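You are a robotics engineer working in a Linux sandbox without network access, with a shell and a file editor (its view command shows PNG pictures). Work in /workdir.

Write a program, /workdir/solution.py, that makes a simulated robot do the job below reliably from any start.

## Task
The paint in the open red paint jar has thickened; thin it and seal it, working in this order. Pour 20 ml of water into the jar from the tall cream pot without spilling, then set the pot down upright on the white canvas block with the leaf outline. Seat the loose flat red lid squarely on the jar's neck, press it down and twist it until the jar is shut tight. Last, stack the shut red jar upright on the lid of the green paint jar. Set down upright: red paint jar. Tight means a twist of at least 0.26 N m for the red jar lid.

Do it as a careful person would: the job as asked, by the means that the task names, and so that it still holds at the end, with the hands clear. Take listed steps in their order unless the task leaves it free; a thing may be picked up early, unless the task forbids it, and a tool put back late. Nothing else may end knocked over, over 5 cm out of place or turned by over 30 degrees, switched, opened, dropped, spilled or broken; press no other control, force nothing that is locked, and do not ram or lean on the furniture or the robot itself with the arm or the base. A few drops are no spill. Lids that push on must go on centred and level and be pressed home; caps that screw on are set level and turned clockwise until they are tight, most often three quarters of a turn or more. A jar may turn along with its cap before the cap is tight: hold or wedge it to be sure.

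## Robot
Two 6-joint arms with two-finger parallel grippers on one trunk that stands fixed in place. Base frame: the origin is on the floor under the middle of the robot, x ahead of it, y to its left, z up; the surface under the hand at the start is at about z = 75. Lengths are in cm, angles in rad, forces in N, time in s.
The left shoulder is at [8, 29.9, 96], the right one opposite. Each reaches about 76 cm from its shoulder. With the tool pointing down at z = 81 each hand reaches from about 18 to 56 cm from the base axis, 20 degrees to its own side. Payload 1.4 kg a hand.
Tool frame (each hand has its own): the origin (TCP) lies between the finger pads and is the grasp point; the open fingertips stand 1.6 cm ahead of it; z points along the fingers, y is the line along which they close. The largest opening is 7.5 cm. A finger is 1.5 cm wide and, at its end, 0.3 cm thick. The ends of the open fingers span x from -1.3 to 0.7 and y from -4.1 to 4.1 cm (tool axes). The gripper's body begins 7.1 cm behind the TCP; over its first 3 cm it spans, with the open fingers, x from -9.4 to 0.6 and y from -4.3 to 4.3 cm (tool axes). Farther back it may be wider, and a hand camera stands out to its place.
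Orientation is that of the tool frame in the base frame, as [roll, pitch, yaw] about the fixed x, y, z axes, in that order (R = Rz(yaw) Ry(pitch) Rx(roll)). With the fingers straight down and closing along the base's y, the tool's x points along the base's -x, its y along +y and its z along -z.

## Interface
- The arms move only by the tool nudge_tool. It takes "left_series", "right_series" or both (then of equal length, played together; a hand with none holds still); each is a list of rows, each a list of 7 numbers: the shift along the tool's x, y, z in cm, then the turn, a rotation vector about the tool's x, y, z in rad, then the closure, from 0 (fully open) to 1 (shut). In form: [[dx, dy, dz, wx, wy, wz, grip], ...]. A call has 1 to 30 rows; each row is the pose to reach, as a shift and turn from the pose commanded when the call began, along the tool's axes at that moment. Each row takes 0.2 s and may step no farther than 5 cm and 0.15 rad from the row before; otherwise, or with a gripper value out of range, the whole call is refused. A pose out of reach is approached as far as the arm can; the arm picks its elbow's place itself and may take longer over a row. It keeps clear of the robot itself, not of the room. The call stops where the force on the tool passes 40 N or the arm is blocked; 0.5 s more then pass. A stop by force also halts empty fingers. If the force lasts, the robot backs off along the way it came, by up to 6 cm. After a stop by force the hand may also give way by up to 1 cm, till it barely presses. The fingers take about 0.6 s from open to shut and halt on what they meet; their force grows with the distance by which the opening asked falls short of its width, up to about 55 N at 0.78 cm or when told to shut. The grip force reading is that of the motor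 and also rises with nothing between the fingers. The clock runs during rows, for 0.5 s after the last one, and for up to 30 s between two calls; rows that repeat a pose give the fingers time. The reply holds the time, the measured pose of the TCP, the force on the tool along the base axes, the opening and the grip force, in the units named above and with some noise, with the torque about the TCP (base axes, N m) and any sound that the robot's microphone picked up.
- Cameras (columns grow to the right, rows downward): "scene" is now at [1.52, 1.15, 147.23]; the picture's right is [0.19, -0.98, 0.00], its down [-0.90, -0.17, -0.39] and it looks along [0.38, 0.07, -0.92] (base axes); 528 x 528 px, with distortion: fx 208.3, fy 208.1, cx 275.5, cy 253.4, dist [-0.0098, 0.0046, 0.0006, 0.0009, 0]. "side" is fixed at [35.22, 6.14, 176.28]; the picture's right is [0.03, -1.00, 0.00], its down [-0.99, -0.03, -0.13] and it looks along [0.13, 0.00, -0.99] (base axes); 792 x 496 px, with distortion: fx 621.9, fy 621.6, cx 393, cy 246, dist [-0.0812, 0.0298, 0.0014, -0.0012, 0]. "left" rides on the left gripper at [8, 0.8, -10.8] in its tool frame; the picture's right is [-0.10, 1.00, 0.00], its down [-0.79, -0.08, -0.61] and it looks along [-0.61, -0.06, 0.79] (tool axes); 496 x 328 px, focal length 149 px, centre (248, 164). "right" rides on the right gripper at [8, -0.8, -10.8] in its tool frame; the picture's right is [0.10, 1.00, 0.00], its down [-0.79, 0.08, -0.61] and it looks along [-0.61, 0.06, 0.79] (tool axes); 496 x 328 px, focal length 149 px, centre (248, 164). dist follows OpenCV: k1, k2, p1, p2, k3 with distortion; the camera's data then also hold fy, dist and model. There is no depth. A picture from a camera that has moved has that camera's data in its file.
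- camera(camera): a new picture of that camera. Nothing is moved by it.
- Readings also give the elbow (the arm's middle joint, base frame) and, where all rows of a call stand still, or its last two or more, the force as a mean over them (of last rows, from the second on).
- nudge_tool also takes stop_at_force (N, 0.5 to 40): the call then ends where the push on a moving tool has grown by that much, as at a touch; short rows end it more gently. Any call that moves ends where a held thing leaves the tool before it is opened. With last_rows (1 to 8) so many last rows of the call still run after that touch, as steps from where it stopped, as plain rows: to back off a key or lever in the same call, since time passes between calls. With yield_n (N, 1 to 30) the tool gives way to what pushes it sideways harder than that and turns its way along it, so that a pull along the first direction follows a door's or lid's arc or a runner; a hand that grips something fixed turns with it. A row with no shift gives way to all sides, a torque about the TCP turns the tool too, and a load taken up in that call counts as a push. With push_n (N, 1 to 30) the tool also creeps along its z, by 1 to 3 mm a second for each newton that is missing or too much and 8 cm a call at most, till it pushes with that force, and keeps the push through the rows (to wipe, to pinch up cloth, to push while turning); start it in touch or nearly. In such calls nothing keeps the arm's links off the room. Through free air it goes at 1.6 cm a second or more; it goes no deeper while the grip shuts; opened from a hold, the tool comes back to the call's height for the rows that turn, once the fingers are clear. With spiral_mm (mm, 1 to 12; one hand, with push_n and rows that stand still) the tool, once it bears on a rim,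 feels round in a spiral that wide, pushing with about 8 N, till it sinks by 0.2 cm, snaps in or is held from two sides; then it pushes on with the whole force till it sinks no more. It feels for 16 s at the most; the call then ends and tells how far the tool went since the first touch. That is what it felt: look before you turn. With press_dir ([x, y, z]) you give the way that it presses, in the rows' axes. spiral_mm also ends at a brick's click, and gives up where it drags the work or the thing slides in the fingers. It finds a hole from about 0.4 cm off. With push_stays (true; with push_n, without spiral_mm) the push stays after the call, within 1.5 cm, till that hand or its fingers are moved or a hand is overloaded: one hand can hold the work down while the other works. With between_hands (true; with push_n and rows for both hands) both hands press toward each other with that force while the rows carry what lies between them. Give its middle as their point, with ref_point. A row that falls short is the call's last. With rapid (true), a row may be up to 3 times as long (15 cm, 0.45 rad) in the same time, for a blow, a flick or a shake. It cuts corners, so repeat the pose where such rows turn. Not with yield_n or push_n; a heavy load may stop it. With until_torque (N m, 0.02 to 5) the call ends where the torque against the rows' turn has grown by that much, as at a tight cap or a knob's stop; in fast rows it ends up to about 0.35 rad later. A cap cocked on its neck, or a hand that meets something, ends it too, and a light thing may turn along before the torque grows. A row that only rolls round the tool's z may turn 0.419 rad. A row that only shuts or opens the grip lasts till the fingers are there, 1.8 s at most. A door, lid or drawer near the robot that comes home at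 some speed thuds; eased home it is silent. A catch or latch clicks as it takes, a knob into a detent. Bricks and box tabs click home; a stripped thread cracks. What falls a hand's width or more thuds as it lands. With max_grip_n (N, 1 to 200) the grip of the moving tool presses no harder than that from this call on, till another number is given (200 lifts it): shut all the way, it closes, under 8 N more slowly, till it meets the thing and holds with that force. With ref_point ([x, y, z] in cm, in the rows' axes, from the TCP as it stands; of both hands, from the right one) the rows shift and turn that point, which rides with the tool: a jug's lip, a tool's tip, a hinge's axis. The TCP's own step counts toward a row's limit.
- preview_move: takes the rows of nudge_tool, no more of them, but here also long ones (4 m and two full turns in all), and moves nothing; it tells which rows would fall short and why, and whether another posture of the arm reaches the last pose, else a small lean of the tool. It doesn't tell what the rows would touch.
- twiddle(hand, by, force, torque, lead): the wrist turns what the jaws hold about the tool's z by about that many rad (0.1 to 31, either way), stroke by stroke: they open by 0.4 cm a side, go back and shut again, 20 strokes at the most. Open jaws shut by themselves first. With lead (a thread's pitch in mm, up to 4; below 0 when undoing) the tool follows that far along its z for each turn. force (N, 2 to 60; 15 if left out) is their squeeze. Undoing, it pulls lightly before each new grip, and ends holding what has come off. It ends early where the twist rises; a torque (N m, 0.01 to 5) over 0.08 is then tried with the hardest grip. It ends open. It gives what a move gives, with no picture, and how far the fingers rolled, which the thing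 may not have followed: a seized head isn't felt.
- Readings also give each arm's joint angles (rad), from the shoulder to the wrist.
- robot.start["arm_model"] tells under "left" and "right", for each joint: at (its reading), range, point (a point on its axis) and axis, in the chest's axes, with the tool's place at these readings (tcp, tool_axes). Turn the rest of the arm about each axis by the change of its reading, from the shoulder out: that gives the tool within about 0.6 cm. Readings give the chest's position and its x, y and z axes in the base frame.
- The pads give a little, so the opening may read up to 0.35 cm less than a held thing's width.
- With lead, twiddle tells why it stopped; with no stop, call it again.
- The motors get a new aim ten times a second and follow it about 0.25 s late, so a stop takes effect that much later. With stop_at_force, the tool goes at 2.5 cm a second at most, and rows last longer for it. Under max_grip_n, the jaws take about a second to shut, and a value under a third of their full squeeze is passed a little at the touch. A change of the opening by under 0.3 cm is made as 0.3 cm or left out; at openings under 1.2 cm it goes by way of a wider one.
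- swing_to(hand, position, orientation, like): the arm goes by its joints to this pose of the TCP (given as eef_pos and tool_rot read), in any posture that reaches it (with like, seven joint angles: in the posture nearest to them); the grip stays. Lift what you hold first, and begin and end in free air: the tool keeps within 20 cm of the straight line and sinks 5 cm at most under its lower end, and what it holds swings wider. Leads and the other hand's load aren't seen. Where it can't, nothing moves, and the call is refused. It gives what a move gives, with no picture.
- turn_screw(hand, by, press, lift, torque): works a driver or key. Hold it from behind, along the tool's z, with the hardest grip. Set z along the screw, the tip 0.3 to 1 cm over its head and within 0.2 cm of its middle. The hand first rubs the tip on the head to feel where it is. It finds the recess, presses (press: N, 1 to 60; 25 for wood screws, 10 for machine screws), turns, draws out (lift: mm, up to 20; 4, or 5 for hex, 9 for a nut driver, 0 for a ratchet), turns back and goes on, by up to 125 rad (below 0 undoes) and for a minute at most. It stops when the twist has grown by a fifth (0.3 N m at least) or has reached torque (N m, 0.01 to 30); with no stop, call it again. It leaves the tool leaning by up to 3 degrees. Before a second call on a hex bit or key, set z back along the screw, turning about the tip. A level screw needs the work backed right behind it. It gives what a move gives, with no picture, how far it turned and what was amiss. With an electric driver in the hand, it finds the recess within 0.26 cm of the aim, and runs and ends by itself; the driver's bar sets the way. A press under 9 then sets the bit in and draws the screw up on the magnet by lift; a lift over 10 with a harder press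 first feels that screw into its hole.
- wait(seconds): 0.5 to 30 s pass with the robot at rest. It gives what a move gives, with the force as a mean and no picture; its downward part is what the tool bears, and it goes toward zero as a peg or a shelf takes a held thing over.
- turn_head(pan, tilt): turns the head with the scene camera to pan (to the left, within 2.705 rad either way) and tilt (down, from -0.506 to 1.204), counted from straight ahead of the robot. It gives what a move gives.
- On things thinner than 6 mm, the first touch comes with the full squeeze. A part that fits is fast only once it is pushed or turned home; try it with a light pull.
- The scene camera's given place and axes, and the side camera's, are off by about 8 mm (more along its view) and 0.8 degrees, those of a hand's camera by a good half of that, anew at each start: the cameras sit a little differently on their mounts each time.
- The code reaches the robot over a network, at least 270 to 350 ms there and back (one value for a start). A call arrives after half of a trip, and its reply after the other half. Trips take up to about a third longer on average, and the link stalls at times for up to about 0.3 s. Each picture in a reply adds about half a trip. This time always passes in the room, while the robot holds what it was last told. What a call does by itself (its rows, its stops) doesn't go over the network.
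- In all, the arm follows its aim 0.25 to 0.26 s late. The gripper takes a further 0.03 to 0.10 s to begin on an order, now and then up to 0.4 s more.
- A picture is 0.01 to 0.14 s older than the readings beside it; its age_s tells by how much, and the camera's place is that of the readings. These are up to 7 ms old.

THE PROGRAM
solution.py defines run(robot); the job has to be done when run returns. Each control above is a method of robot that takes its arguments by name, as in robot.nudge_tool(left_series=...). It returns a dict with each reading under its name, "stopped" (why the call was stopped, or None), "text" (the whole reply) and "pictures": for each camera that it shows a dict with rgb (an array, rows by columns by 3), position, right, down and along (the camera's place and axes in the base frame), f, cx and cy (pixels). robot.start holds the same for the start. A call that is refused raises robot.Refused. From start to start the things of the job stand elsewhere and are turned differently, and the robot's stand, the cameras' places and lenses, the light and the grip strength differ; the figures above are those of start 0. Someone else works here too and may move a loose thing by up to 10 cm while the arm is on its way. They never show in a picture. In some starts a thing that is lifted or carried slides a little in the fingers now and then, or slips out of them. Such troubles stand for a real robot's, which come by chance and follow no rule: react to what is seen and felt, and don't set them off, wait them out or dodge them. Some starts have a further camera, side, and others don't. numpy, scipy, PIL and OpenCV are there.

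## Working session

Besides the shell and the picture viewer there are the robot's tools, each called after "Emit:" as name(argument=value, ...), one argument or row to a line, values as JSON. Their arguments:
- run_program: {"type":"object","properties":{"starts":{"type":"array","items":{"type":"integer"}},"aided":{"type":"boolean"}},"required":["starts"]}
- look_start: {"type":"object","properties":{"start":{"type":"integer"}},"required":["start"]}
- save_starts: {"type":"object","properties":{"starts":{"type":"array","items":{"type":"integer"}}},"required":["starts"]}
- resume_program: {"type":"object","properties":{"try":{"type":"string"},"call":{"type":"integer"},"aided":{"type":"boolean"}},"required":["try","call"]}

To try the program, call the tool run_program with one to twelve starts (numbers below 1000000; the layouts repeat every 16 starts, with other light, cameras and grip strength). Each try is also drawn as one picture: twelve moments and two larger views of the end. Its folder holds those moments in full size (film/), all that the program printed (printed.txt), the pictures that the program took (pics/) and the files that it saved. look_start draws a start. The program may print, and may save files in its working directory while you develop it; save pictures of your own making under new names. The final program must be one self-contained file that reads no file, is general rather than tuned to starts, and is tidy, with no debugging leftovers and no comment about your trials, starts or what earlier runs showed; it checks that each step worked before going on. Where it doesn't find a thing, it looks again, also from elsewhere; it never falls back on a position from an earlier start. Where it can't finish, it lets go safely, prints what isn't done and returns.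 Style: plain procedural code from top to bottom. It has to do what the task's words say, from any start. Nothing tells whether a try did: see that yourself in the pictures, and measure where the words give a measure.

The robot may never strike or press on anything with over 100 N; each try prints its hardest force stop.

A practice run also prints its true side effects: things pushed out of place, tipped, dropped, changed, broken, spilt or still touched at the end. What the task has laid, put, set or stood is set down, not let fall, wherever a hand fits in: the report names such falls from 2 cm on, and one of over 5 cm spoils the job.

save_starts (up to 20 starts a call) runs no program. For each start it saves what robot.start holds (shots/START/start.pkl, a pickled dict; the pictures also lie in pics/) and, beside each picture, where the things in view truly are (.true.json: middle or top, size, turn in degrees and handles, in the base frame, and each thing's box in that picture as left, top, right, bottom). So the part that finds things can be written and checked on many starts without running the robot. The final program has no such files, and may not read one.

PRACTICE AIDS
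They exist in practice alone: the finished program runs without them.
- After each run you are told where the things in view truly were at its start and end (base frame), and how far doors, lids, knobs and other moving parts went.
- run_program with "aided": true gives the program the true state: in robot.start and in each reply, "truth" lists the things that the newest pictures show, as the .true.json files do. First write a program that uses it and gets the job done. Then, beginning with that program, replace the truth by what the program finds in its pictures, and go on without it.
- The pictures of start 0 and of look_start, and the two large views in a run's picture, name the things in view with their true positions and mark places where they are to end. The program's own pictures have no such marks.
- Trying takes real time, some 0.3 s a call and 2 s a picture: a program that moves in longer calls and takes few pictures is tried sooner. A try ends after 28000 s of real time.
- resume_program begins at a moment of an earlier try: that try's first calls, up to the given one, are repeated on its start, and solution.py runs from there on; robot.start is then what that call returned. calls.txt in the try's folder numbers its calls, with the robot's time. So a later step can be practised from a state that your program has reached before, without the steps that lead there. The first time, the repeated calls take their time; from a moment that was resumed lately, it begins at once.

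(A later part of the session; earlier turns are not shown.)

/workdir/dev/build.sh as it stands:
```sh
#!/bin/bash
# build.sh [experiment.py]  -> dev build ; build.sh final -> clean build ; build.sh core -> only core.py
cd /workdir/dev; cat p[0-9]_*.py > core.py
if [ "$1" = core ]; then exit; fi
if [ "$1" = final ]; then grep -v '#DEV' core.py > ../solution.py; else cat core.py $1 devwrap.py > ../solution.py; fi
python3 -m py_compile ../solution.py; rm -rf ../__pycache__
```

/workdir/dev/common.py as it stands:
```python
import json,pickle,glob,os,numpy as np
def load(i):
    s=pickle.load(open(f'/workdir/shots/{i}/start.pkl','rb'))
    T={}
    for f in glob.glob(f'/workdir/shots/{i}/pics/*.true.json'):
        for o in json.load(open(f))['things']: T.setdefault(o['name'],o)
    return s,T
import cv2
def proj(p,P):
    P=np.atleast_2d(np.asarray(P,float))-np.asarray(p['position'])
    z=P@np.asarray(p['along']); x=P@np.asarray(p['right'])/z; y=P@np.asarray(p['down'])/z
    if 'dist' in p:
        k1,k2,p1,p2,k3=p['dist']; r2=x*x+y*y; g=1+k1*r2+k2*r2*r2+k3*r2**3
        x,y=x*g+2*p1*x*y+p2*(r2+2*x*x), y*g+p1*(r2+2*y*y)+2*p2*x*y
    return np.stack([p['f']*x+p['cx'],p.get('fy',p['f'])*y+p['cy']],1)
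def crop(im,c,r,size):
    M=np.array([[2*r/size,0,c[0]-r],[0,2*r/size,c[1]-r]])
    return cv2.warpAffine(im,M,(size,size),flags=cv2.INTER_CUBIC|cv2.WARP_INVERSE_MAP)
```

```bash
cd /workdir/dev; cat p8_gauge.py p8_seal.py p9_run.py; cat x0.py
```

```text
# ---------------------------------------------------------------- watching the jar fill

HEIGHTS = np.arange(0.8, 3.4, 0.02)
WANTED = 20.0
FLOW = 300.0                                # the most that leaves the pot for each rad of further tilt
BORE = 24.0                                 # the jar's inner cross-section, in square cm


def jar_shift(view):
    """How far, across the view and up, a level picture shows the jar's red ring and paint from where they should be."""
    across = level_way(heading_of(view.position - JAR.foot) + np.pi / 2)
    aside, up = choices(np.arange(-4, 4, 0.06), np.arange(-0.7, 0.7, 0.02))
    feet = JAR.foot + aside[:, None] * across + up[:, None] * UP
    ends = np.array([-2.85, 2.85, -2.25, 2.25])[:, None] * across
    points = np.r_[ends * 1.08 + 1.2 * UP, np.r_[ends, 2.45 * AROUND[::2]] + 4.7 * UP]
    over, red, under = [sample(tints(view.rgb)[0], project(view, feet[:, None] + points + rise * UP)) for rise in (0.45, 0, -0.45)]
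    ridges = red - np.maximum(over, under)
    scores = ridges[:, 8:].mean(1) + np.c_[red[:, :4], np.maximum(ridges[:, 4:8], 0)] @ np.tile((-0.2, -0.2, 0.2, 0.2), 2)
    n = scores.argmax()
    print(f"ring {aside[n]:.2f} {up[n]:.2f} {ridges[n, 8:].mean():.2f} {scores[n]:.2f}")  #DEV
    if abs(aside[n]) > 1.1 or ridges[n, 8:].mean() < 0.08:
        raise Trouble("the red jar isn't where it was")
    return feet[n] - JAR.foot


def watch(arm, shift):
    """A picture by the watching hand, placed so that it shows the jar where the pouring hand found it."""
    view = look(arm.name)
    view.position = view.position - shift
    return view


def liquid_level(view):
    """The height at which the liquid meets the dark back of the label, seen through the jar's bare side."""
    ways = level_way(heading_of(JAR.foot - view.position) + np.linspace(-0.75, 0.75, 25))
    wall = JAR.foot + 2.7 * ways + HEIGHTS[:, None, None] * UP
    glow = sample_finely(view.rgb.astype(np.float32), project(view, wall)) @ (2, -1, 0)
    steps = -ndimage.gaussian_filter1d(np.median(glow, 1), 3, axis=0, order=1)
    near = steps * (abs(HEIGHTS - HEIGHTS[steps.argmax()]) < 0.2)
    print(f"({steps.max():.1f}/{(steps - near).max():.1f})", end=" ")  #DEV
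    return np.average(HEIGHTS, weights=np.maximum(near - 0.4 * near.max(), 0))


def gauge(view):
    """Reckon what has been poured from how far the level has risen."""
    level = liquid_level(view)
    if not world.levels or level < np.mean(world.levels) + 0.05:
        world.levels.append(level)
    world.poured = BORE * (level - np.mean(world.levels))
    print(f"level {level:.2f} poured {world.poured:.1f}")  #DEV


def pot_shift(view, arm):
    """How far the held pot has slid between the fingers, in the tool frame, from where a picture shows its rim; and a score."""
    position, axes = forward(arm, arm.joints)
    upright = axes @ tool_axes(0, arm.load.pitch).T
    ahead, up = choices(np.arange(-2, 2, 0.05), np.arange(-2, 2, 0.05))
    shifts = np.c_[ahead, 0 * up, up] @ upright.T
    mouths = position + axes @ arm.load.foot + POT.height * upright[:, 2] + shifts[:, None]
    light = np.log(view.rgb.astype(np.float32) + 8)
    inside, rim, outside = [sample_finely(light, project(view, mouths + radius * AROUND @ upright.T)) for radius in (3.0, 3.35, 3.7)]
    edges = np.minimum((rim - inside).mean(-1), length(rim - outside))
    scores = np.tanh(edges / 0.15).mean(1) - 0.03 * length(shifts)
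    world.dbg = mouths[scores.argmax()] + 3.36 * AROUND @ upright.T  #DEV
    return shifts[scores.argmax()] @ axes, scores.max()


def pour(plan):
    """Tip the held pot step by step till the level in the jar has risen by 20 ml."""
    arm, watcher = plan.pourer, mate_of(plan.pourer)
    path = (JAR.foot, plan.heading, plan.swing)
    travel(arm, pouring_poses(arm.load, *path, 0, gap=0.6), CARRYING_SPEED)
    set_jaws(watcher, 0)
    travel(watcher, plan.watching)
    pause(1.0)
    shift = jar_shift(look(watcher.name))
    try:
        glide(arm, *pouring_poses(arm.load, *path, TILTS[1:5], gap=0.8), speed=10)
        pause()
        view = watch(watcher, shift)
        gauge(view)
        slid, score = pot_shift(view, arm)
        print(f"pot shift {slid @ tool_axes(0, arm.load.pitch).T} score {score:.2f}")  #DEV
        if score > 0.3 and length(slid) > 0.5:
            arm.load.foot = arm.load.foot + slid
        tilt = 1.19
        glide(arm, pouring_poses(arm.load, *path, tilt), speed=4)
        settle(arm, pouring_poses(arm.load, *path, tilt))
        while world.poured < WANTED - 1.5:
            tilt += np.clip((WANTED - 0.5 - world.poured) / FLOW, 0.006, 0.04)
            if tilt > 1.65:
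                raise Trouble("no more water comes from the pot")
            glide(arm, pouring_poses(arm.load, *path, tilt), speed=6)
            pause(2.5)
            print(f"tilt {tilt:.3f} is {pose_of(arm)[4] - arm.load.pitch:.3f}", end=" ")  #DEV
            gauge(watch(watcher, shift))
    finally:
        if arm.load:
            tilts = TILTS[TILTS < pose_of(arm)[4] - arm.load.pitch - 0.05][::-1]
            glide(arm, *pouring_poses(arm.load, *path, np.r_[tilts, 0], gap=0.6), speed=12)
    gauge(watch(watcher, shift))
    print(f"poured {world.poured:.0f} ml")
    park(watcher)


# ---------------------------------------------------------------- shutting the jar

SEAT = 4.9                                  # the height of the shut lid's lower edge over the jar's foot
STROKE = np.linspace(1.7, -1.7, 7)          # the hand's headings in a clockwise stroke, from the arm's bearing
TIGHT = 0.6                                 # the twist to be read, in N m: what is asked for, the wrists' friction and a reserve


def twist_merits(arm, feet):
    """Merits of making a whole stroke on the lid of the jar at each of `feet`."""
    headings = heading_of(feet - arm.base)[:, None] + STROKE
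    return merits(arm, poses_at(feet[:, None] + 8 * UP, headings, np.pi / 2), solids(JAR, LID), LID.opening)


def take_lid():
    """Take the lid from above, with a hand that can twist it on.  Lid and jar are moved first where that needs it."""
    load = lid_hold() if world.capped else make_load(LID, np.pi / 2, LID.grip)
    for _ in range(3):
        holds = {arm.name: handholds(arm, load, [load.thing.foot])[0] for arm in world.arms}
        arms = [arm for arm in nearest_arms(JAR.foot) if holds[arm.name].max() > 0]
        for arm in arms:
            if twist_merits(arm, JAR.foot[None])[0] > 1.1 and meeting(arm):
                pick_up(arm, load, HEADINGS[holds[arm.name].argmax()])
                return arm
        spots = [spot for arm in arms or nearest_arms(JAR.foot) for spot in work_spots(arm) if twist_merits(arm, spot[None])[0] > 1.5]
        if spots:
            bring(JAR if arms else load.thing, spots[:20])
    raise Trouble("no hand reaches both the lid and the jar from above")


def touch_down(arm, pose):
    """Lower the held lid from just over a pose till it bears lightly.  Returns the hand's height."""
    bear(arm, LID.weight)
    glide(arm, moved(pose, up=0.5), speed=3)
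    settle(arm, moved(pose, up=0.5), within=0.1, tries=2)
    glide(arm, moved(pose, up=-0.1), speed=1.5)
    bear(arm, -4)
    print(f"touch {pose_of(arm)[:3] - pose[:3]}")  #DEV
    return pose_of(arm)[2]


def seat_lid(arm):
    """Feel the height of the jar's rim, then set the held lid down round the middle till it sinks over the neck."""
    heading = heading_of(JAR.foot - arm.base) + STROKE[0]
    for _ in range(3):
        view = sight(arm, JAR, poses_at(JAR.foot, heading, np.pi / 2))
        position, axes = forward(arm, view.joints)
        foot, score = locate(view, LID, position + axes @ arm.load.foot, reach=1.0)
        print(f"lid in hand {arm.load.foot} {(foot - position) @ axes} {score:.2f}")  #DEV
        if score > 0.2:
            arm.load.foot = (foot - position) @ axes
        mouth = JAR.foot + JAR.height * UP
        beside = placing_pose(arm.load, mouth + 0.8 * level_way(heading + np.pi / 2), heading)
        travel(arm, moved(beside, up=2), CARRYING_SPEED)
        rim = touch_down(arm, beside)
        for n in range(10 * (abs(rim - beside[2]) < 0.9)):
            pose = placing_pose(arm.load, mouth + 0.09 * np.sqrt(n) * level_way(2.4 * n), heading)
            if touch_down(arm, moved(pose, up=rim - beside[2])) < rim - 0.4:
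                return
        bear(arm, LID.weight)
        glide(arm, moved(pose_of(arm), up=2), speed=3)
    raise Trouble("the lid doesn't go down over the neck")


def screw_on(arm):
    """Press the seated lid and turn it most of the way down its thread; the hand then has the jar by its lid."""
    bear(arm, -8)
    JAR.foot = at_height(carried_foot(arm), TABLE)
    poses = placing_pose(arm.load, carried_foot(arm), heading_of(JAR.foot - arm.base) + STROKE)
    arm.load.foot = arm.load.foot + (0, 0, carried_foot(arm)[2] - TABLE - 0.3)
    arm.load.thing = JAR
    set_capped(True)
    glide(arm, *poses[1:], speed=15, slack=True)
    print(f"twisted: {pose_of(arm) - poses[-1]} T {arm.torque} F {arm.force}")  #DEV
    bear(arm, 0)


def lid_hold():
    """The jar, held from above by its lid."""
    load = make_load(JAR, np.pi / 2, SEAT + LID.grip)
    load.width = 2 * LID.radius
    return load


def set_capped(capped):
    """With its lid on, the jar is one thing with it."""
    world.capped, LID.foot = capped, None
    JAR.height, JAR.rims = (SEAT + LID.height, [(LID.radius, SEAT + LID.height, SEAT, 1)]) if capped else (6.0, RING)


def meeting(capper):
    """Where to lift the jar by its lid, and the pose in which the other hand, level, can then take its body; or None."""
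    holder, bodies = mate_of(capper), solids(JAR)
    shifts = np.stack(choices(np.arange(-18, 19, 3), np.arange(-18, 19, 3), (9.0, 10.5, 12.0)), 1)
    for foot in JAR.foot + shifts[np.argsort(length(shifts[:, :2]) + 4 * shifts[:, 2])]:
        holds = poses_at(foot + 1.7 * UP, HEADINGS, 0.1)
        twists = placing_pose(lid_hold(), foot, HEADINGS[:, None] + (0.8, 0.35, -0.1, -0.6))
        coming = np.stack([moved(holds, back=share * APPROACH) for share in (0, 0.5, 1)], 1)
        scores = np.minimum(merits(holder, coming, bodies, FULL_OPENING) + 0.3, merits(capper, twists, bodies, LID.opening))
        for n in np.argsort(-scores)[:(scores > 1.3).sum() * (map_value(world.table, foot[None])[0] > 6)]:
            others = arm_balls(capper, joints_for(capper, twists[n])[0], LID.opening).reshape(-1, 4)
            balls = arm_balls(holder, joints_for(holder, holds[n])[0], FULL_OPENING)
            gaps = cdist(balls[:, :3], others[:, :3]) - balls[:, 3:] - others[:, 3]
            if gaps[(balls[:, 3:] > 1.5) | (others[:, 3] > 1.5)].min() > 2:
                waiting = arm_balls(capper, joints_for(capper, twists[n, 0])[0], LID.opening, lid_hold())
                if find_way(holder, coming[n, -1], waiting + (0, 0, 0, ARM_MARGIN + 0.5)):
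                    return foot, holds[n]
    return None


def twist(capper, foot, heading):
    """Turn the lid by one stroke while the other hand holds the jar.  Returns the twist that is read at its end."""
    holder, turned, torque = mate_of(capper), 0.0, 0.0
    while turned < 1.4 and torque < TIGHT:
        turned += 0.06 if torque > 0.25 else 0.14
        glide(capper, placing_pose(capper.load, foot, heading - turned), speed=4, slack=True)
        pause()
        torque = (capper.torque[2] - holder.torque[2]) / 2
        print(f"turned {turned:.2f} twist {torque:.2f}") if torque > 0.2 or turned > 1.39 else 0  #DEV
    bear(capper, JAR.weight)
    return torque


def tighten(capper):
    """Lift the jar by its lid, hold its body with the other hand and twist till the lid is tight."""
    holder, place = mate_of(capper), meeting(capper)
    if not place:
        raise Trouble("the hands can't meet at the jar")
    foot, hold = place
    print(f"meeting {foot} {hold}")  #DEV
    first = placing_pose(capper.load, foot, hold[3] + 0.8)
    set_jaws(holder, FULL_OPENING)
    capper.weight = JAR.weight
    glide(capper, moved(pose_of(capper), up=CARRYING_HEIGHT), speed=3)
    travel(capper, first, CARRYING_SPEED)
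    settle(capper, first)
    travel(holder, moved(hold, back=APPROACH))
    glide(holder, moved(hold, back=4.5), speed=5)
    settle(holder, moved(hold, back=4.5))
    glide(holder, hold, speed=4)
    for _ in range(6):
        settle(holder, hold, within=0.25)
        if not grip(holder, 2 * JAR.radius):
            if holder.opening < 2 * JAR.radius:
                set_capped(False)
                capper.load, capper.weight = make_load(LID, np.pi / 2, LID.grip), LID.weight
            raise Trouble(f"the {holder.name} hand missed the jar")
        torque = twist(capper, foot, first[3])
        set_jaws(holder, FULL_OPENING)
        if torque >= TIGHT:
            print(f"the lid is tight: {torque:.2f} N m read")
            glide(holder, moved(pose_of(holder), back=APPROACH), speed=5)
            return park(holder)
        glide(capper, first, speed=12, slack=True)
        settle(capper, first)
    raise Trouble("the lid doesn't get tight")


# ---------------------------------------------------------------- the job

def wake_up(robot):
    """Clear the view, then find out from pictures of the table where the hands and cameras truly are."""
    world.robot = robot
    world.left, world.right = world.arms = [make_arm(name, robot.start) for name in ("left", "right")]
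    for arm in world.arms:
        if pose_of(arm)[2] < 95:
            sweep_to(arm, pose_of(arm) + (-3, 0, 7, 0, 0))
        sweep_to(arm, parking_pose(arm))
    views = [overview()]
    for _ in range(2):
        views += hand_views()
        if calibrate(views):
            return
    raise Trouble("the pictures of the table don't agree")


def check_canvas():
    """Make sure from close by that the canvas found is the one with the leaf."""
    if not may_show_leaf(sight(nearest_arms(CANVAS.foot)[0], CANVAS), CANVAS):
        world.wrong_canvases.append(CANVAS.foot)
        raise Trouble("that canvas shows no leaf")


def ready_jar():
    """Stand the jar where it can be filled, its bare side towards the watching hand.  Returns the plan for pouring."""
    arm = nearest_arms(JAR.foot)[0]
    for _ in range(4):
        sight(arm, JAR)
        plan = plan_pouring()
        print(f"plan {plan.pourer.name} p{plan.load.pitch} {plan.foot} {plan.ready} h {plan.heading:.2f} sw {plan.swing} side {plan.side:.2f} bare {JAR.yaw:.2f}")  #DEV
        if plan.ready:
            return plan
        arm = bring(JAR, [plan.foot], plan.side)
    raise Trouble("the jar can't be stood ready for pouring")


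def thin_paint():
    if world.poured < WANTED - 2.5:
        check_canvas()
        plan = ready_jar()
        sight(plan.pourer, JAR)
        pick_up(plan.pourer, plan.load, plan.taking)
        pour(plan)
    if abs(world.poured - WANTED) > 2.5:
        print(f"the level shows {world.poured:.0f} ml instead of {WANTED:.0f} ml")


def put_pot_away():
    arm = bring(POT, canvas_places())
    sight(arm, POT)
    print(f"pot on canvas at {(POT.foot - CANVAS.foot) @ about(2, CANVAS.yaw)}")  #DEV
    if (abs((POT.foot - CANVAS.foot) @ about(2, CANVAS.yaw))[:2] > np.subtract(CANVAS.half, POT.radius - 0.5)).any():
        raise Trouble("the pot doesn't stand wholly on the canvas")


def shut_jar():
    arm = take_lid()
    if not world.capped:
        seat_lid(arm)
        screw_on(arm)
    tighten(arm)


def stack_jar():
    move = take_for(JAR, [GREEN.foot + GREEN.height * UP])
    sight(move.arm, GREEN, placing_pose(move.arm.load, move.foot, move.leaving))
    set_down(move.arm, GREEN.foot + GREEN.height * UP, move.leaving)
    sight(move.arm, JAR)
    print(f"stacked off by {JAR.foot - GREEN.foot}")  #DEV
    if length(JAR.foot[:2] - GREEN.foot[:2]) > 1.5:
        raise Trouble("the red jar doesn't stand in the middle of the green lid")


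def back_off(arm):
    """Take an empty hand away from whatever it is at."""
    arm.weight = 0.0
    if arm.closure > 0 and arm.opening > 1:
        bear(arm, 0)
        set_jaws(arm, FULL_OPENING)
    if pose_of(arm)[2] < 92:
        for back, up in ((8, 0), (5, 0), (2, 4), (0, 6)):
            if joints_for(arm, moved(pose_of(arm), up, back))[1] > 0:
                return glide(arm, moved(pose_of(arm), up, back), speed=5, slack=True)


def put_back(arm):
    """Stand what a hand holds where it came from, or else on the nearest bare spot."""
    thing = arm.load.thing
    spots = bare_spots(thing, gap=2.0)
    bring(thing, [thing.foot, *spots[np.argsort(length(spots - thing.foot))[:15]]])


def make_safe():
    """Put down what is held and clear both hands, the empty ones first."""
    for arm in sorted(world.arms, key=lambda arm: arm.load is not None):
        for action in (put_back, put_back) * bool(arm.load) + (back_off, park):
            try:
                if bool(arm.load) == (action is put_back):
                    action(arm)
            except (Trouble, world.robot.Refused) as trouble:
                print(trouble)


def run(robot):
    steps = [(thin_paint, "pouring 20 ml of water into the red jar", THINGS),
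             (put_pot_away, "standing the pot on the leaf canvas", THINGS),
             (shut_jar, "shutting the red jar tight", [LID, JAR, GREEN]),
             (stack_jar, "stacking the red jar on the green jar", [JAR, GREEN])]
    troubles, surveyed = 0, False
    wake_up(robot)
    while steps and troubles < 8:
        step, _, things = steps[0]
        try:
            if not surveyed:
                survey([thing for thing in things if not (thing is LID and world.capped) and not held(thing)])
                surveyed = True
            step()
            steps.pop(0)
        except (Trouble, robot.Refused) as trouble:
            print(trouble)
            troubles, surveyed = troubles + 1, False
            make_safe()
    make_safe()
    print("not done: " + "; ".join(text for _, text, _ in steps) if steps else "done")

for _t,_n in zip(THINGS,('red jar lid','red paint jar','brush pot','green paint jar','leaf canvas block')): _t.tname=_n
def foot(n):
    o=world.robot.truth[n]; return at_height(o['centre'],o['foot_top_z'][0])
def tr(*things):
    T=world.robot.truth
    if T: print('   ',*[f"{t.name} {T[t.tname]['centre']} y{T[t.tname]['yaw']:.0f} t{T[t.tname]['tilt']} "+str({k:v for k,v in T[t.tname].items() if k not in('size','box','name','centre','yaw','tilt','foot_top_z')} or '') for t in things if t.tname in T])
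def st(a,tag=''):
    p,R=forward(a,a.joints); print(tag,a.name[0],pose_of(a),'roll %.3f'%R[2,1],'F',a.force,'T',a.torque,'w',a.opening)
def dump(plan):
    """practice only: empty the pot onto the table, so that the spill report tells what was left"""
    R=plan.pourer; park(mate_of(R))
    for f in sorted(bare_spots(JAR,2),key=lambda f:length(f-at_height(pose_of(R),75))):
        if length(f-JAR.foot)<9: continue
        H,S=choices(HEADINGS,(-.8,0,.8)); T=np.r_[TILTS,1.7]
        m=merits(R,pouring_poses(R.load,f,H[:,None],S[:,None],T),solids(POT),7,R.load)
        if m.max()>0:
            P=pouring_poses(R.load,f,H[m.argmax()],S[m.argmax()],T); travel(R,P[0]); glide(R,*P[1:],speed=14); pause(4); return
```

```bash
cd /workdir/dev; cat devwrap.py; cat tail.sh; ls; ls ../runs | tail -8; cat off.py; cat t49.py
```

```text
# ================= dev wrapper: record / replay =================
import pickle as _pk, traceback as _tb, os as _os, time as _tm
class _Rec:
    def __init__(s, robot, replay=None):
        s.r=robot; s.log=[]; s.Refused=robot.Refused; s.start=robot.start; s.old=[]
        if replay:
            D=_pk.load(open(f'/workdir/runs/{replay[0]}/log.pkl','rb')); s.start=D['start']; s.old=D['log'][:replay[1]]
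        s.truth={o['name']:o for o in s.start.get('truth',[])}
    def __getattr__(s,name):
        def call(**kw):
            k=len(s.log)
            if k<len(s.old):
                e=s.old[k]
                if e['name']!=name: raise SystemExit(f'replay mismatch at {k+1}: {name} vs {e["name"]}')
                r=e['reply']
            else:
                try: r=getattr(s.r,name)(**kw)
                except s.Refused as x: r=x.args; print('  REFUSED',name,x)
            s.log.append(dict(name=name,kw=kw,reply=r))
            if isinstance(r,tuple): raise s.Refused(*r)
            for o in r.get('truth',[]): s.truth[o['name']]=o
            if k>=len(s.old):
                if r.get('stopped'): print(f'  [{k+1}] STOPPED',r['stopped'])
                for key in r:
                    if key not in _KNOWN and not any(key.endswith(e) for e in _ENDS): print(f'  [{k+1}]',key,':',r[key])
            return r
        return call
_KNOWN={'stopped','stops so far','text','time_s','chest position','chest axes','head pan, tilt','truth','pictures','taken'}
_ENDS=('_eef_pos','_tool_rot','_ft_force','_ft_torque','_gripper_width','_gripper_force','joint angles','_elbow','mean force',"z of")
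_main=globals().get('experiment') or run
def run(robot):
    import builtins
    np.set_printoptions(precision=2,suppress=True,linewidth=200)
    rec=_Rec(robot,globals().get('REPLAY')); t=_tm.process_time()
    globals()['print']=lambda *a,**k: len(rec.log)>=len(rec.old) and builtins.print(f'#{len(rec.log)}',*a,**k)
    try: _main(rec)
    finally:
        _pk.dump(dict(start=rec.start,log=rec.log),open('log.pkl','wb')); print('cpu',round(_tm.process_time()-t))
#!/bin/bash
# tail.sh run [pattern to drop]
grep -v -E "^#[0-9]+ (ring|step|wood on|${2:-zzz})" /workdir/runs/$1*/printed.txt | cut -c1-150
M_005_start0.pkl
M_005_start5.pkl
M_005_start6.pkl
P_005_start0.pkl
P_005_start5.pkl
P_005_start6.pkl
a1.py
ba.py
ba2.py
ba3.py
build.sh
cache
common.py
core.py
devwrap.py
ds.py
e.py
e1.py
e10.py
e11.py
e12.py
e13.py
e14.py
e15.py
e16.py
e2.py
e3.py
e4.py
e5.py
e6.py
e7.py
e7a.py
e8.py
e9.py
fake.py
g_005_start0.png
g_005_start5.png
g_005_start6.png
kin.py
lg.py
lib0.py
m.png
m2.png
m_side.png
mont.py
o1.py
o2.py
o_005_start0.txt
o_005_start5.txt
o_005_start6.txt
off.py
old_p3.txt
old_p4.txt
old_p5.txt
p1_arm.py
p2_cam.py
p3_find.py
p4_plan.py
p5_hand.py
p6_survey.py
p7_pour.py
p8_gauge.py
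p8_seal.py
p9_run.py
s1.txt
s2.txt
sim.py
t1.py
t10.py
t11.py
t12.py
t13.py
t14.py
t15.py
t16.py
t17.py
t18.py
t19.py
t2.py
t20.py
t21.py
t22.py
t23.py
t24.py
t25.py
t26.py
t27.py
t28.py
t29.py
t3.py
t30.py
t31.py
t32.py
t33.py
t34.py
t35.py
t36.py
t37.py
t38.py
t39.py
t4.py
t40.py
t41.py
t42.py
t43.py
t44.py
t45.py
t46.py
t47.py
t48.py
t49.py
t5.py
t50.py
t51.py
t6.py
t7.py
t8.py
t9.py
tail.sh
x0.py
038_start99
039_start101
040_start102
040_start104
040_start105
040_start106
040_start108
040_start97
# offline helpers
import core,pickle,os,numpy as np,cv2
from core import *
from common import crop
np.set_printoptions(precision=2,suppress=True,linewidth=200)
def setup(run,ncal=15,cache=True):
    D=pickle.load(open(f'/workdir/runs/{run}/log.pkl','rb'))
    world.head_error=np.zeros(6); world.left,world.right=world.arms=[make_arm(n,D['start']) for n in('left','right')]
    V=[]; T={o['name']:o for o in D['start'].get('truth',[])}
    for k,e in enumerate(D['log']):
        if e['name']=='camera':
            v=make_view(e['kw']['camera'],e['reply']['pictures'][e['kw']['camera']]); v.call=k+1
            T=dict(T); T.update({o['name']:o for o in e['reply'].get('truth',[])}); v.truth=T; V.append(v)
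    f=f'/workdir/dev/cache/{run}.pkl'; os.makedirs('/workdir/dev/cache',exist_ok=True)
    if cache and os.path.exists(f): apply_errors(pickle.load(open(f,'rb')),[])
    else:
        calibrate(V[:ncal])
        pickle.dump(np.r_[np.concatenate([np.r_[a.offsets,a.sag,a.mount[0]-a.read_mount[0],turn_vector(a.mount[1]@a.read_mount[1].T)] for a in world.arms]),world.head_error],open(f,'wb'))
    for v in V: place_view(v)
    return D,V,T
def save(rows,name='m.png'):
    rows=[np.hstack(r) for r in rows]; w=max(r.shape[1] for r in rows)
    cv2.imwrite('/workdir/dev/'+name,np.vstack([cv2.copyMakeBorder(r,0,0,0,w-r.shape[1],0) for r in rows])[:,:,::-1])
def zoom(v,P,r,size,pts=(),im=None):
    c=project(v,np.asarray(P,float)) if len(P)==3 else np.array(P); out=crop(v.rgb if im is None else im,c,r,size)
    for Q,col in pts:
        for u in project(v,np.asarray(Q,float)).reshape(-1,2): cv2.circle(out,tuple(np.round((u-c+r)*size/(2*r)).astype(int).tolist()),1,col,-1)
    return out
def circ(c,r,z,n=40): return at_height(c,z)+r*level_way(np.arange(n)*2*np.pi/n)
from off import *
import sys,re
ims=[]
for run in sys.argv[1:]:
    D,V,T=setup(run)
    txt=open(f'/workdir/runs/{run}/printed.txt').read()
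    k=int(re.findall(r'#(\d+) wood on leaf',txt)[0]); v=[v for v in V if v.call==k][0]
    ims.append(v.rgb[::-1,::-1].copy()); cv2.putText(ims[-1],run,(2,20),0,.6,(0,0,255),2)
while len(ims)%3: ims.append(ims[0]*0)
save([ims[i:i+3] for i in range(0,len(ims),3)])
```

```bash
cd /workdir/dev; ./build.sh core; python3 t49.py 040_start106 040_start108 040_start105 040_start97 040_start102 040_start104; cat t50.py t51.py; cat t37.py; cat sim.py
```

```text
from off import *
import sys,re
ims=[]
for run in sys.argv[1:]:
    D,V,T=setup(run)
    txt=open(f'/workdir/runs/{run}/printed.txt').read()
    k=int(re.findall(r'#(\d+) pot shift',txt)[0]); v=[v for v in V if v.call==k][0]
    im=zoom(v,at_height(v.truth['red paint jar']['centre'],83),85,400)[::-1,::-1].copy()
    ims.append(im); cv2.putText(ims[-1],run,(2,20),0,.6,(0,0,255),2)
while len(ims)%4: ims.append(ims[0]*0)
save([ims[i:i+4] for i in range(0,len(ims),4)])
# in-hand place of whatever is held, from the truth (changes only)
from off import *
import sys
for run in sys.argv[1:]:
    D,V,T=setup(run); print(run); ref={}
    T={}
    for k,e in enumerate(D['log'],1):
        if isinstance(e['reply'],tuple): continue
        T={o['name']:o for o in e['reply'].get('truth',[])}
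        if e['name']=='camera': continue
        for a in world.arms:
            read_arm(a,e['reply']); p,R=forward(a,a.joints)
            if e['reply'][a.name+'_gripper_force']<25 or a.opening<3: ref.pop(a.name,0); continue
            n='brush pot' if a.opening>6.5 else 'red paint jar' if a.opening>5.3 else 'red jar lid'
            if n not in T: continue
            c=np.array(T[n]['centre']); pit=pose_of(a)[4]
            if a.name not in ref: ref[a.name]=[(c-p)@R,pit,np.zeros(2),k,e['reply']['time_s']]; continue
            r=ref[a.name]; d=((c-p)@R-r[0])@tool_axes(0,r[1]).T; rot=np.radians(T[n]['tilt'])-abs(pit-r[1])
            now=np.array([d[2],rot*8])
            if abs(now-r[2]).max()>.4: print('  ',k,a.name,n,'t+%.0f'%(e['reply']['time_s']-r[4]),'slid',d,'rot %.2f'%rot,'pitch %.2f'%pit,'z %.1f'%p[2]); r[2]=now
from off import *
import sys
D,V,T=setup(sys.argv[1]); a=getattr(world,sys.argv[4]); last=None
for k in range(int(sys.argv[2]),min(int(sys.argv[3]),len(D['log']))+1):
    e=D['log'][k-1]
    if e['name']=='camera' or isinstance(e['reply'],tuple): continue
    read_arm(a,e['reply']); T={o['name']:o for o in e['reply'].get('truth',[])}
    s=' '.join(f"{T[n]['centre']} y{T[n]['yaw']:.0f} t{T[n]['tilt']}" for n in sys.argv[5:] if n in T)
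    if s!=last: print(k,pose_of(a),a.opening,'Fz',a.force[2],s)
    last=s
# kinematic stand-in for the robot: finds planning dead ends.  sim.py layout[:seed] ...
import sys,time,types,builtins,traceback
import core,fake
from core import *
from scipy import ndimage
np.set_printoptions(precision=1,suppress=True,linewidth=200)
OUT=[]; TRUE={}; ST=types.SimpleNamespace()
def quiet(*a,**k):
    s=' '.join(map(str,a))
    if VERB or not s.startswith(('sight','set down','level','pot shift','tilt','touch','lid in','twisted','meeting','turned','the lid is t','poured','stacked','pot on','wood','plan ')): OUT.append(s)
VERB='-v' in sys.argv
core.print=quiet
def follow(arm,path,slack=False):
    path=np.array(path); ST.rows+=len(path)
    if len(path)>2:
        g=clearance(arm_balls(arm,path,arm.opening),trunk(),mate_balls(arm)).min()
        if g<ST.worst: ST.worst=g
    arm.joints=arm.aim=path[-1]
    if arm.load:
        t=arm.load.thing; h=pose_of(arm)[3]
        if t is JAR: TRUE['yaw']+=wrapped(h-ST.h[arm.name])
        TRUE[t.name]=at_height(carried_foot(arm),75)
    ST.h[arm.name]=pose_of(arm)[3]
def set_jaws(arm,o): arm.opening=o; arm.closure=1-o/7.5
def grip(arm,w):
    set_jaws(arm,w-.15); OUT.append(f'  grip {arm.name[0]} {w} p{pose_of(arm)[4]:.2f} at {pose_of(arm)[:2]}') if VERB else 0; ST.grips+=1; return True
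def look(c): a=getattr(world,c); return types.SimpleNamespace(joints=a.joints,position=np.zeros(3))
def locate(v,t,guess,reach=2.5,yaw=0):
    if t is LID and held(LID): return guess,1
    return at_height(TRUE[t.name]+ST.rng.normal(0,.25,3),guess[2]),1-abs(yaw-TRUE['cyaw'])*(t is CANVAS)
def survey(things):
    for a in world.arms: park(a)
    for t in things: t.foot=TRUE[t.name]+ST.rng.normal(0,.3,3)*(1,1,0)
def gauge(v): world.poured=20*(pose_of(held(POT))[4]-held(POT).load.pitch>1.4 or world.poured>0)
def touch_down(arm,pose): glide(arm,pose); ST.t+=1; return pose[2]-.7*(ST.t>1)
_twist=twist
def twist(c,f,h):
    glide(c,placing_pose(c.load,f,h-1.4)); ST.tw+=1; return .8*(ST.tw>1)
def wake_up(r): world.robot=r
for k,f in dict(follow=follow,set_jaws=set_jaws,grip=grip,look=look,locate=locate,survey=survey,gauge=gauge,touch_down=touch_down,twist=twist,wake_up=wake_up,
    pause=lambda s=0:0,bare_side=lambda v,f:wrapped(TRUE['yaw']+ST.rng.normal(0,.12)),check_still_there=lambda *a:0,may_show_leaf=lambda *a:True,
    jar_shift=lambda v:np.zeros(3),pot_shift=lambda v,a:(np.zeros(3),0)).items(): setattr(core,k,f)
def warp(chart,R,c,d,fill):
    P=(chart_points()-c-d)@R+c
    return ndimage.map_coordinates(chart,np.moveaxis((P[...,:2]-CHART_CORNER)/CELL,-1,0),order=1,mode='nearest')
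def one(n,seed):
    rng=ST.rng=np.random.default_rng(seed*16+n); OUT.clear(); ST.worst=9; ST.rows=ST.t=ST.tw=ST.grips=0
    set_capped(False); world.poured=0; world.clutter=np.full((2,2),99.); world.body_margin=0
    fake.layout(n); fake.charts(n); fake.layout(n)
    if seed:
        big=seed>=100
        d=rng.normal(0,1,3)*(1,1,0)*((2.5,4,0) if big else .9); R=about(2,rng.normal(0,.15 if big else .02)); c=np.array([40,0,0.])
        world.table,world.clutter,world.bare=[warp(ch,R,c,d,0) for ch in (world.table,world.clutter,world.bare)]
        for t in THINGS: t.foot=(t.foot-c)@R.T+c+d
        if big:
            JAR.yaw=rng.uniform(-3,3); CANVAS.yaw=rng.uniform(-3,3)
            for t in (LID,JAR,POT,CANVAS):
                for _ in range(30):
                    f=t.foot+rng.uniform(-6,6,3)*(1,1,0)*(rng.random()<.6); rim=f+outline(t.radius,t.half,t.yaw)[0]+.5*UP
                    if min(gap_to(b,rim).min() for b in solids(t))>2 and map_value(world.table,rim).min()>1.5 and map_value(world.clutter,rim).min()>1.5: t.foot=f; break
    TRUE.update({t.name:t.foot.copy() for t in THINGS},yaw=JAR.yaw,cyaw=CANVAS.yaw); ST.h={a.name:pose_of(a)[3] for a in world.arms}
    start=' '.join(f'{t.name[-3:]}{t.foot[:2]}' for t in THINGS)
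    t0=time.time()
    try: run(types.SimpleNamespace(Refused=ZeroDivisionError))
    except Exception: OUT.append(traceback.format_exc())
    o=[s for i,s in enumerate(OUT) if s not in OUT[:i] or VERB]
    print(f'{n}:{seed} {time.time()-t0:.0f}s grips {ST.grips} gap {ST.worst:.1f}',('\n' if VERB else ' | ').join(s[:90] if 'Trace' not in s else s for s in o),start if o!=['done'] else '',flush=True)
if __name__=='__main__':
    for a in sys.argv[1:]:
        if a[0]!='-':
            n,_,s=a.partition(':')
            for k in (range(16) if n=='a' else [int(n)]): one(k,int(s or 0))
```

View /workdir/dev/m.png

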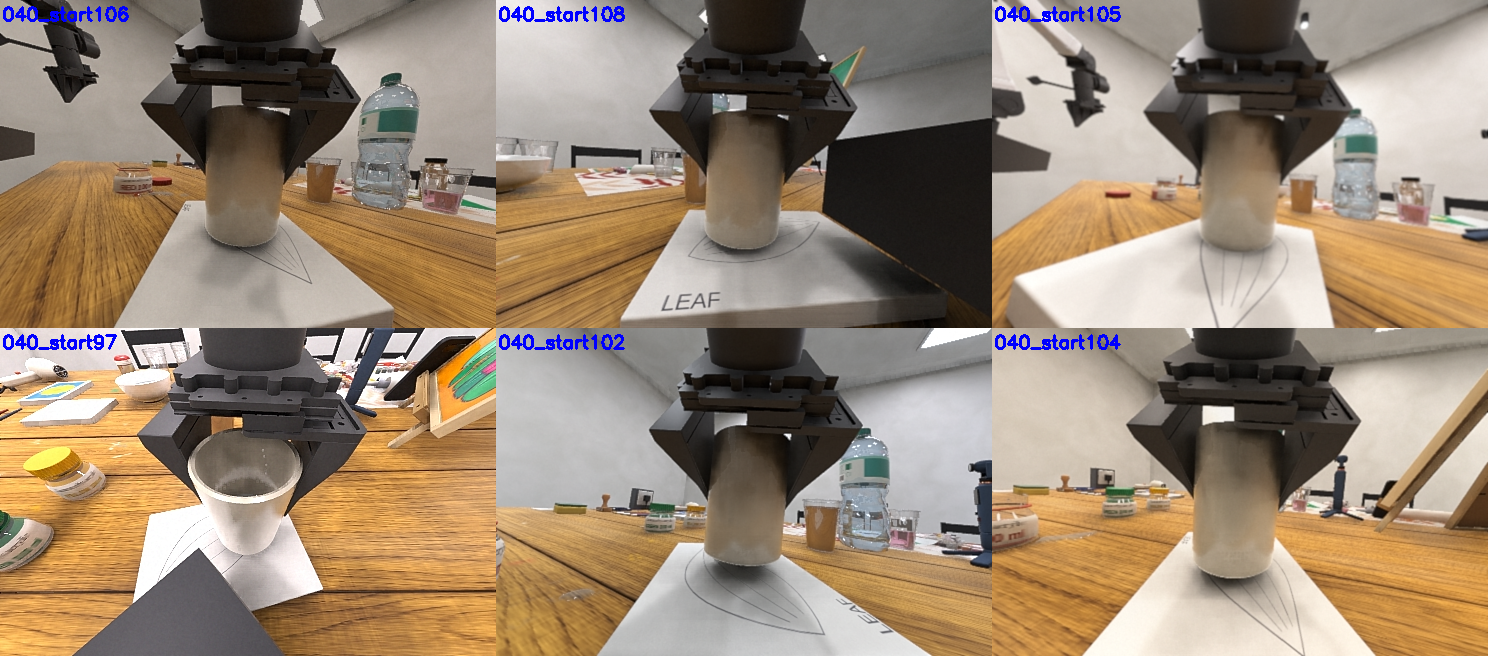

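```bash
cd /workdir/dev; python3 t51.py $(ls ../runs | grep -E '^(034|037|038|039|040)')
```

```text
034_start103
   107 right brush pot t+22 slid [ 0.43  0.66 -0.6 ] rot -0.01 pitch 1.84 z 85.3
   133 right brush pot t+66 slid [0.13 0.45 0.07] rot -0.01 pitch 0.70 z 82.4
   171 right red jar lid t+26 slid [ 1.13 -0.19  0.22] rot 0.05 pitch 1.52 z 82.4
calibration: 104 pairs of pictures agree within 0.53 px
037_start96
   103 right brush pot t+24 slid [-0.03 -1.73  0.96] rot -0.01 pitch 1.69 z 85.0
   122 right brush pot t+60 slid [ 0.65 -1.62  0.22] rot 0.07 pitch 0.55 z 82.2
038_start100
   137 right brush pot t+23 slid [ 0.98 -0.67  0.8 ] rot 0.00 pitch 1.70 z 85.0
   162 right brush pot t+67 slid [ 0.89  0.09 -0.16] rot -0.00 pitch 0.56 z 82.2
038_start101
   104 right brush pot t+31 slid [-0.22  0.17 -0.41] rot -0.00 pitch 1.73 z 84.6
   127 right brush pot t+72 slid [-0.4  -0.14  0.1 ] rot 0.01 pitch 0.54 z 82.4
   284 right red paint jar t+17 slid [0.46 0.47 0.46] rot -0.00 pitch 0.64 z 84.0
038_start96
   103 right brush pot t+9 slid [ 0.33 -1.99  0.43] rot 0.02 pitch 0.56 z 82.2
   109 right brush pot t+25 slid [-0.14 -1.95  0.89] rot 0.00 pitch 1.71 z 85.0
   127 right brush pot t+59 slid [ 0.52 -1.87  0.4 ] rot 0.02 pitch 0.56 z 82.2
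038_start97
   82 right brush pot t+24 slid [-0.11  0.6  -0.95] rot 0.01 pitch 1.84 z 84.7
   92 right brush pot t+39 slid [-0.02  0.56 -0.98] rot -0.05 pitch 2.00 z 84.7
   104 right brush pot t+63 slid [-0.44  0.29 -0.07] rot 0.04 pitch 0.70 z 82.1
038_start98
   106 right brush pot t+25 slid [1.4  0.11 0.54] rot 0.00 pitch 1.70 z 85.3
   125 right brush pot t+60 slid [ 0.86  0.65 -0.02] rot 0.01 pitch 0.55 z 82.1
038_start99
   74 left red paint jar t+9 slid [-0.02 -0.13 -0.14] rot 0.05 pitch 0.80 z 78.4
   103 right brush pot t+23 slid [-0.97  0.48 -0.92] rot 0.00 pitch 1.69 z 85.0
   128 right brush pot t+66 slid [-1.65 -0.01  0.08] rot 0.02 pitch 0.55 z 82.2
039_start101
040_start102
040_start104
040_start105
   102 right red paint jar t+2 slid [-0.09 -0.1  -1.1 ] rot -0.00 pitch 1.30 z 79.6
   136 right brush pot t+18 slid [-1.16 -1.24  1.27] rot -0.07 pitch 1.68 z 85.2
   158 right brush pot t+55 slid [ 0.2  -0.69 -0.08] rot 0.06 pitch 0.55 z 81.4
   161 right brush pot t+66 slid [ 1.24  0.3  -0.46] rot 0.13 pitch 0.53 z 83.0
   167 right brush pot t+72 slid [ 1.03  0.32 -0.32] rot 0.01 pitch 0.53 z 82.5
   329 right red paint jar t+16 slid [0.45 0.55 0.46] rot -0.01 pitch 0.81 z 84.1
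040_start106
   97 right brush pot t+2 slid [-0.37  0.11 -1.79] rot 0.01 pitch 0.69 z 82.4
   155 right brush pot t+22 slid [ 0.58 -0.12  0.45] rot -0.01 pitch 1.90 z 84.4
   178 right brush pot t+61 slid [ 0.41 -0.04  0.04] rot 0.01 pitch 0.73 z 81.4
   181 right brush pot t+72 slid [-0.16  0.02 -0.02] rot 0.08 pitch 0.70 z 83.5
   188 right brush pot t+80 slid [-0.3  -0.19  0.02] rot 0.01 pitch 0.68 z 82.1
040_start108
   102 right brush pot t+22 slid [-0.01 -0.66  0.53] rot 0.00 pitch 1.85 z 84.9
   125 right brush pot t+63 slid [ 0.59 -0.5  -0.16] rot 0.01 pitch 0.70 z 81.7
   137 right brush pot t+98 slid [-1.28 -0.88 -0.27] rot -0.04 pitch 0.66 z 82.3
040_start97
   80 right brush pot t+22 slid [ 0.01  0.55 -0.88] rot 0.01 pitch 1.84 z 84.9
   99 right brush pot t+49 slid [ 0.28  0.54 -0.9 ] rot -0.04 pitch 2.07 z 84.6
   105 right brush pot t+62 slid [-0.37  0.26 -0.04] rot 0.03 pitch 0.70 z 82.1
```

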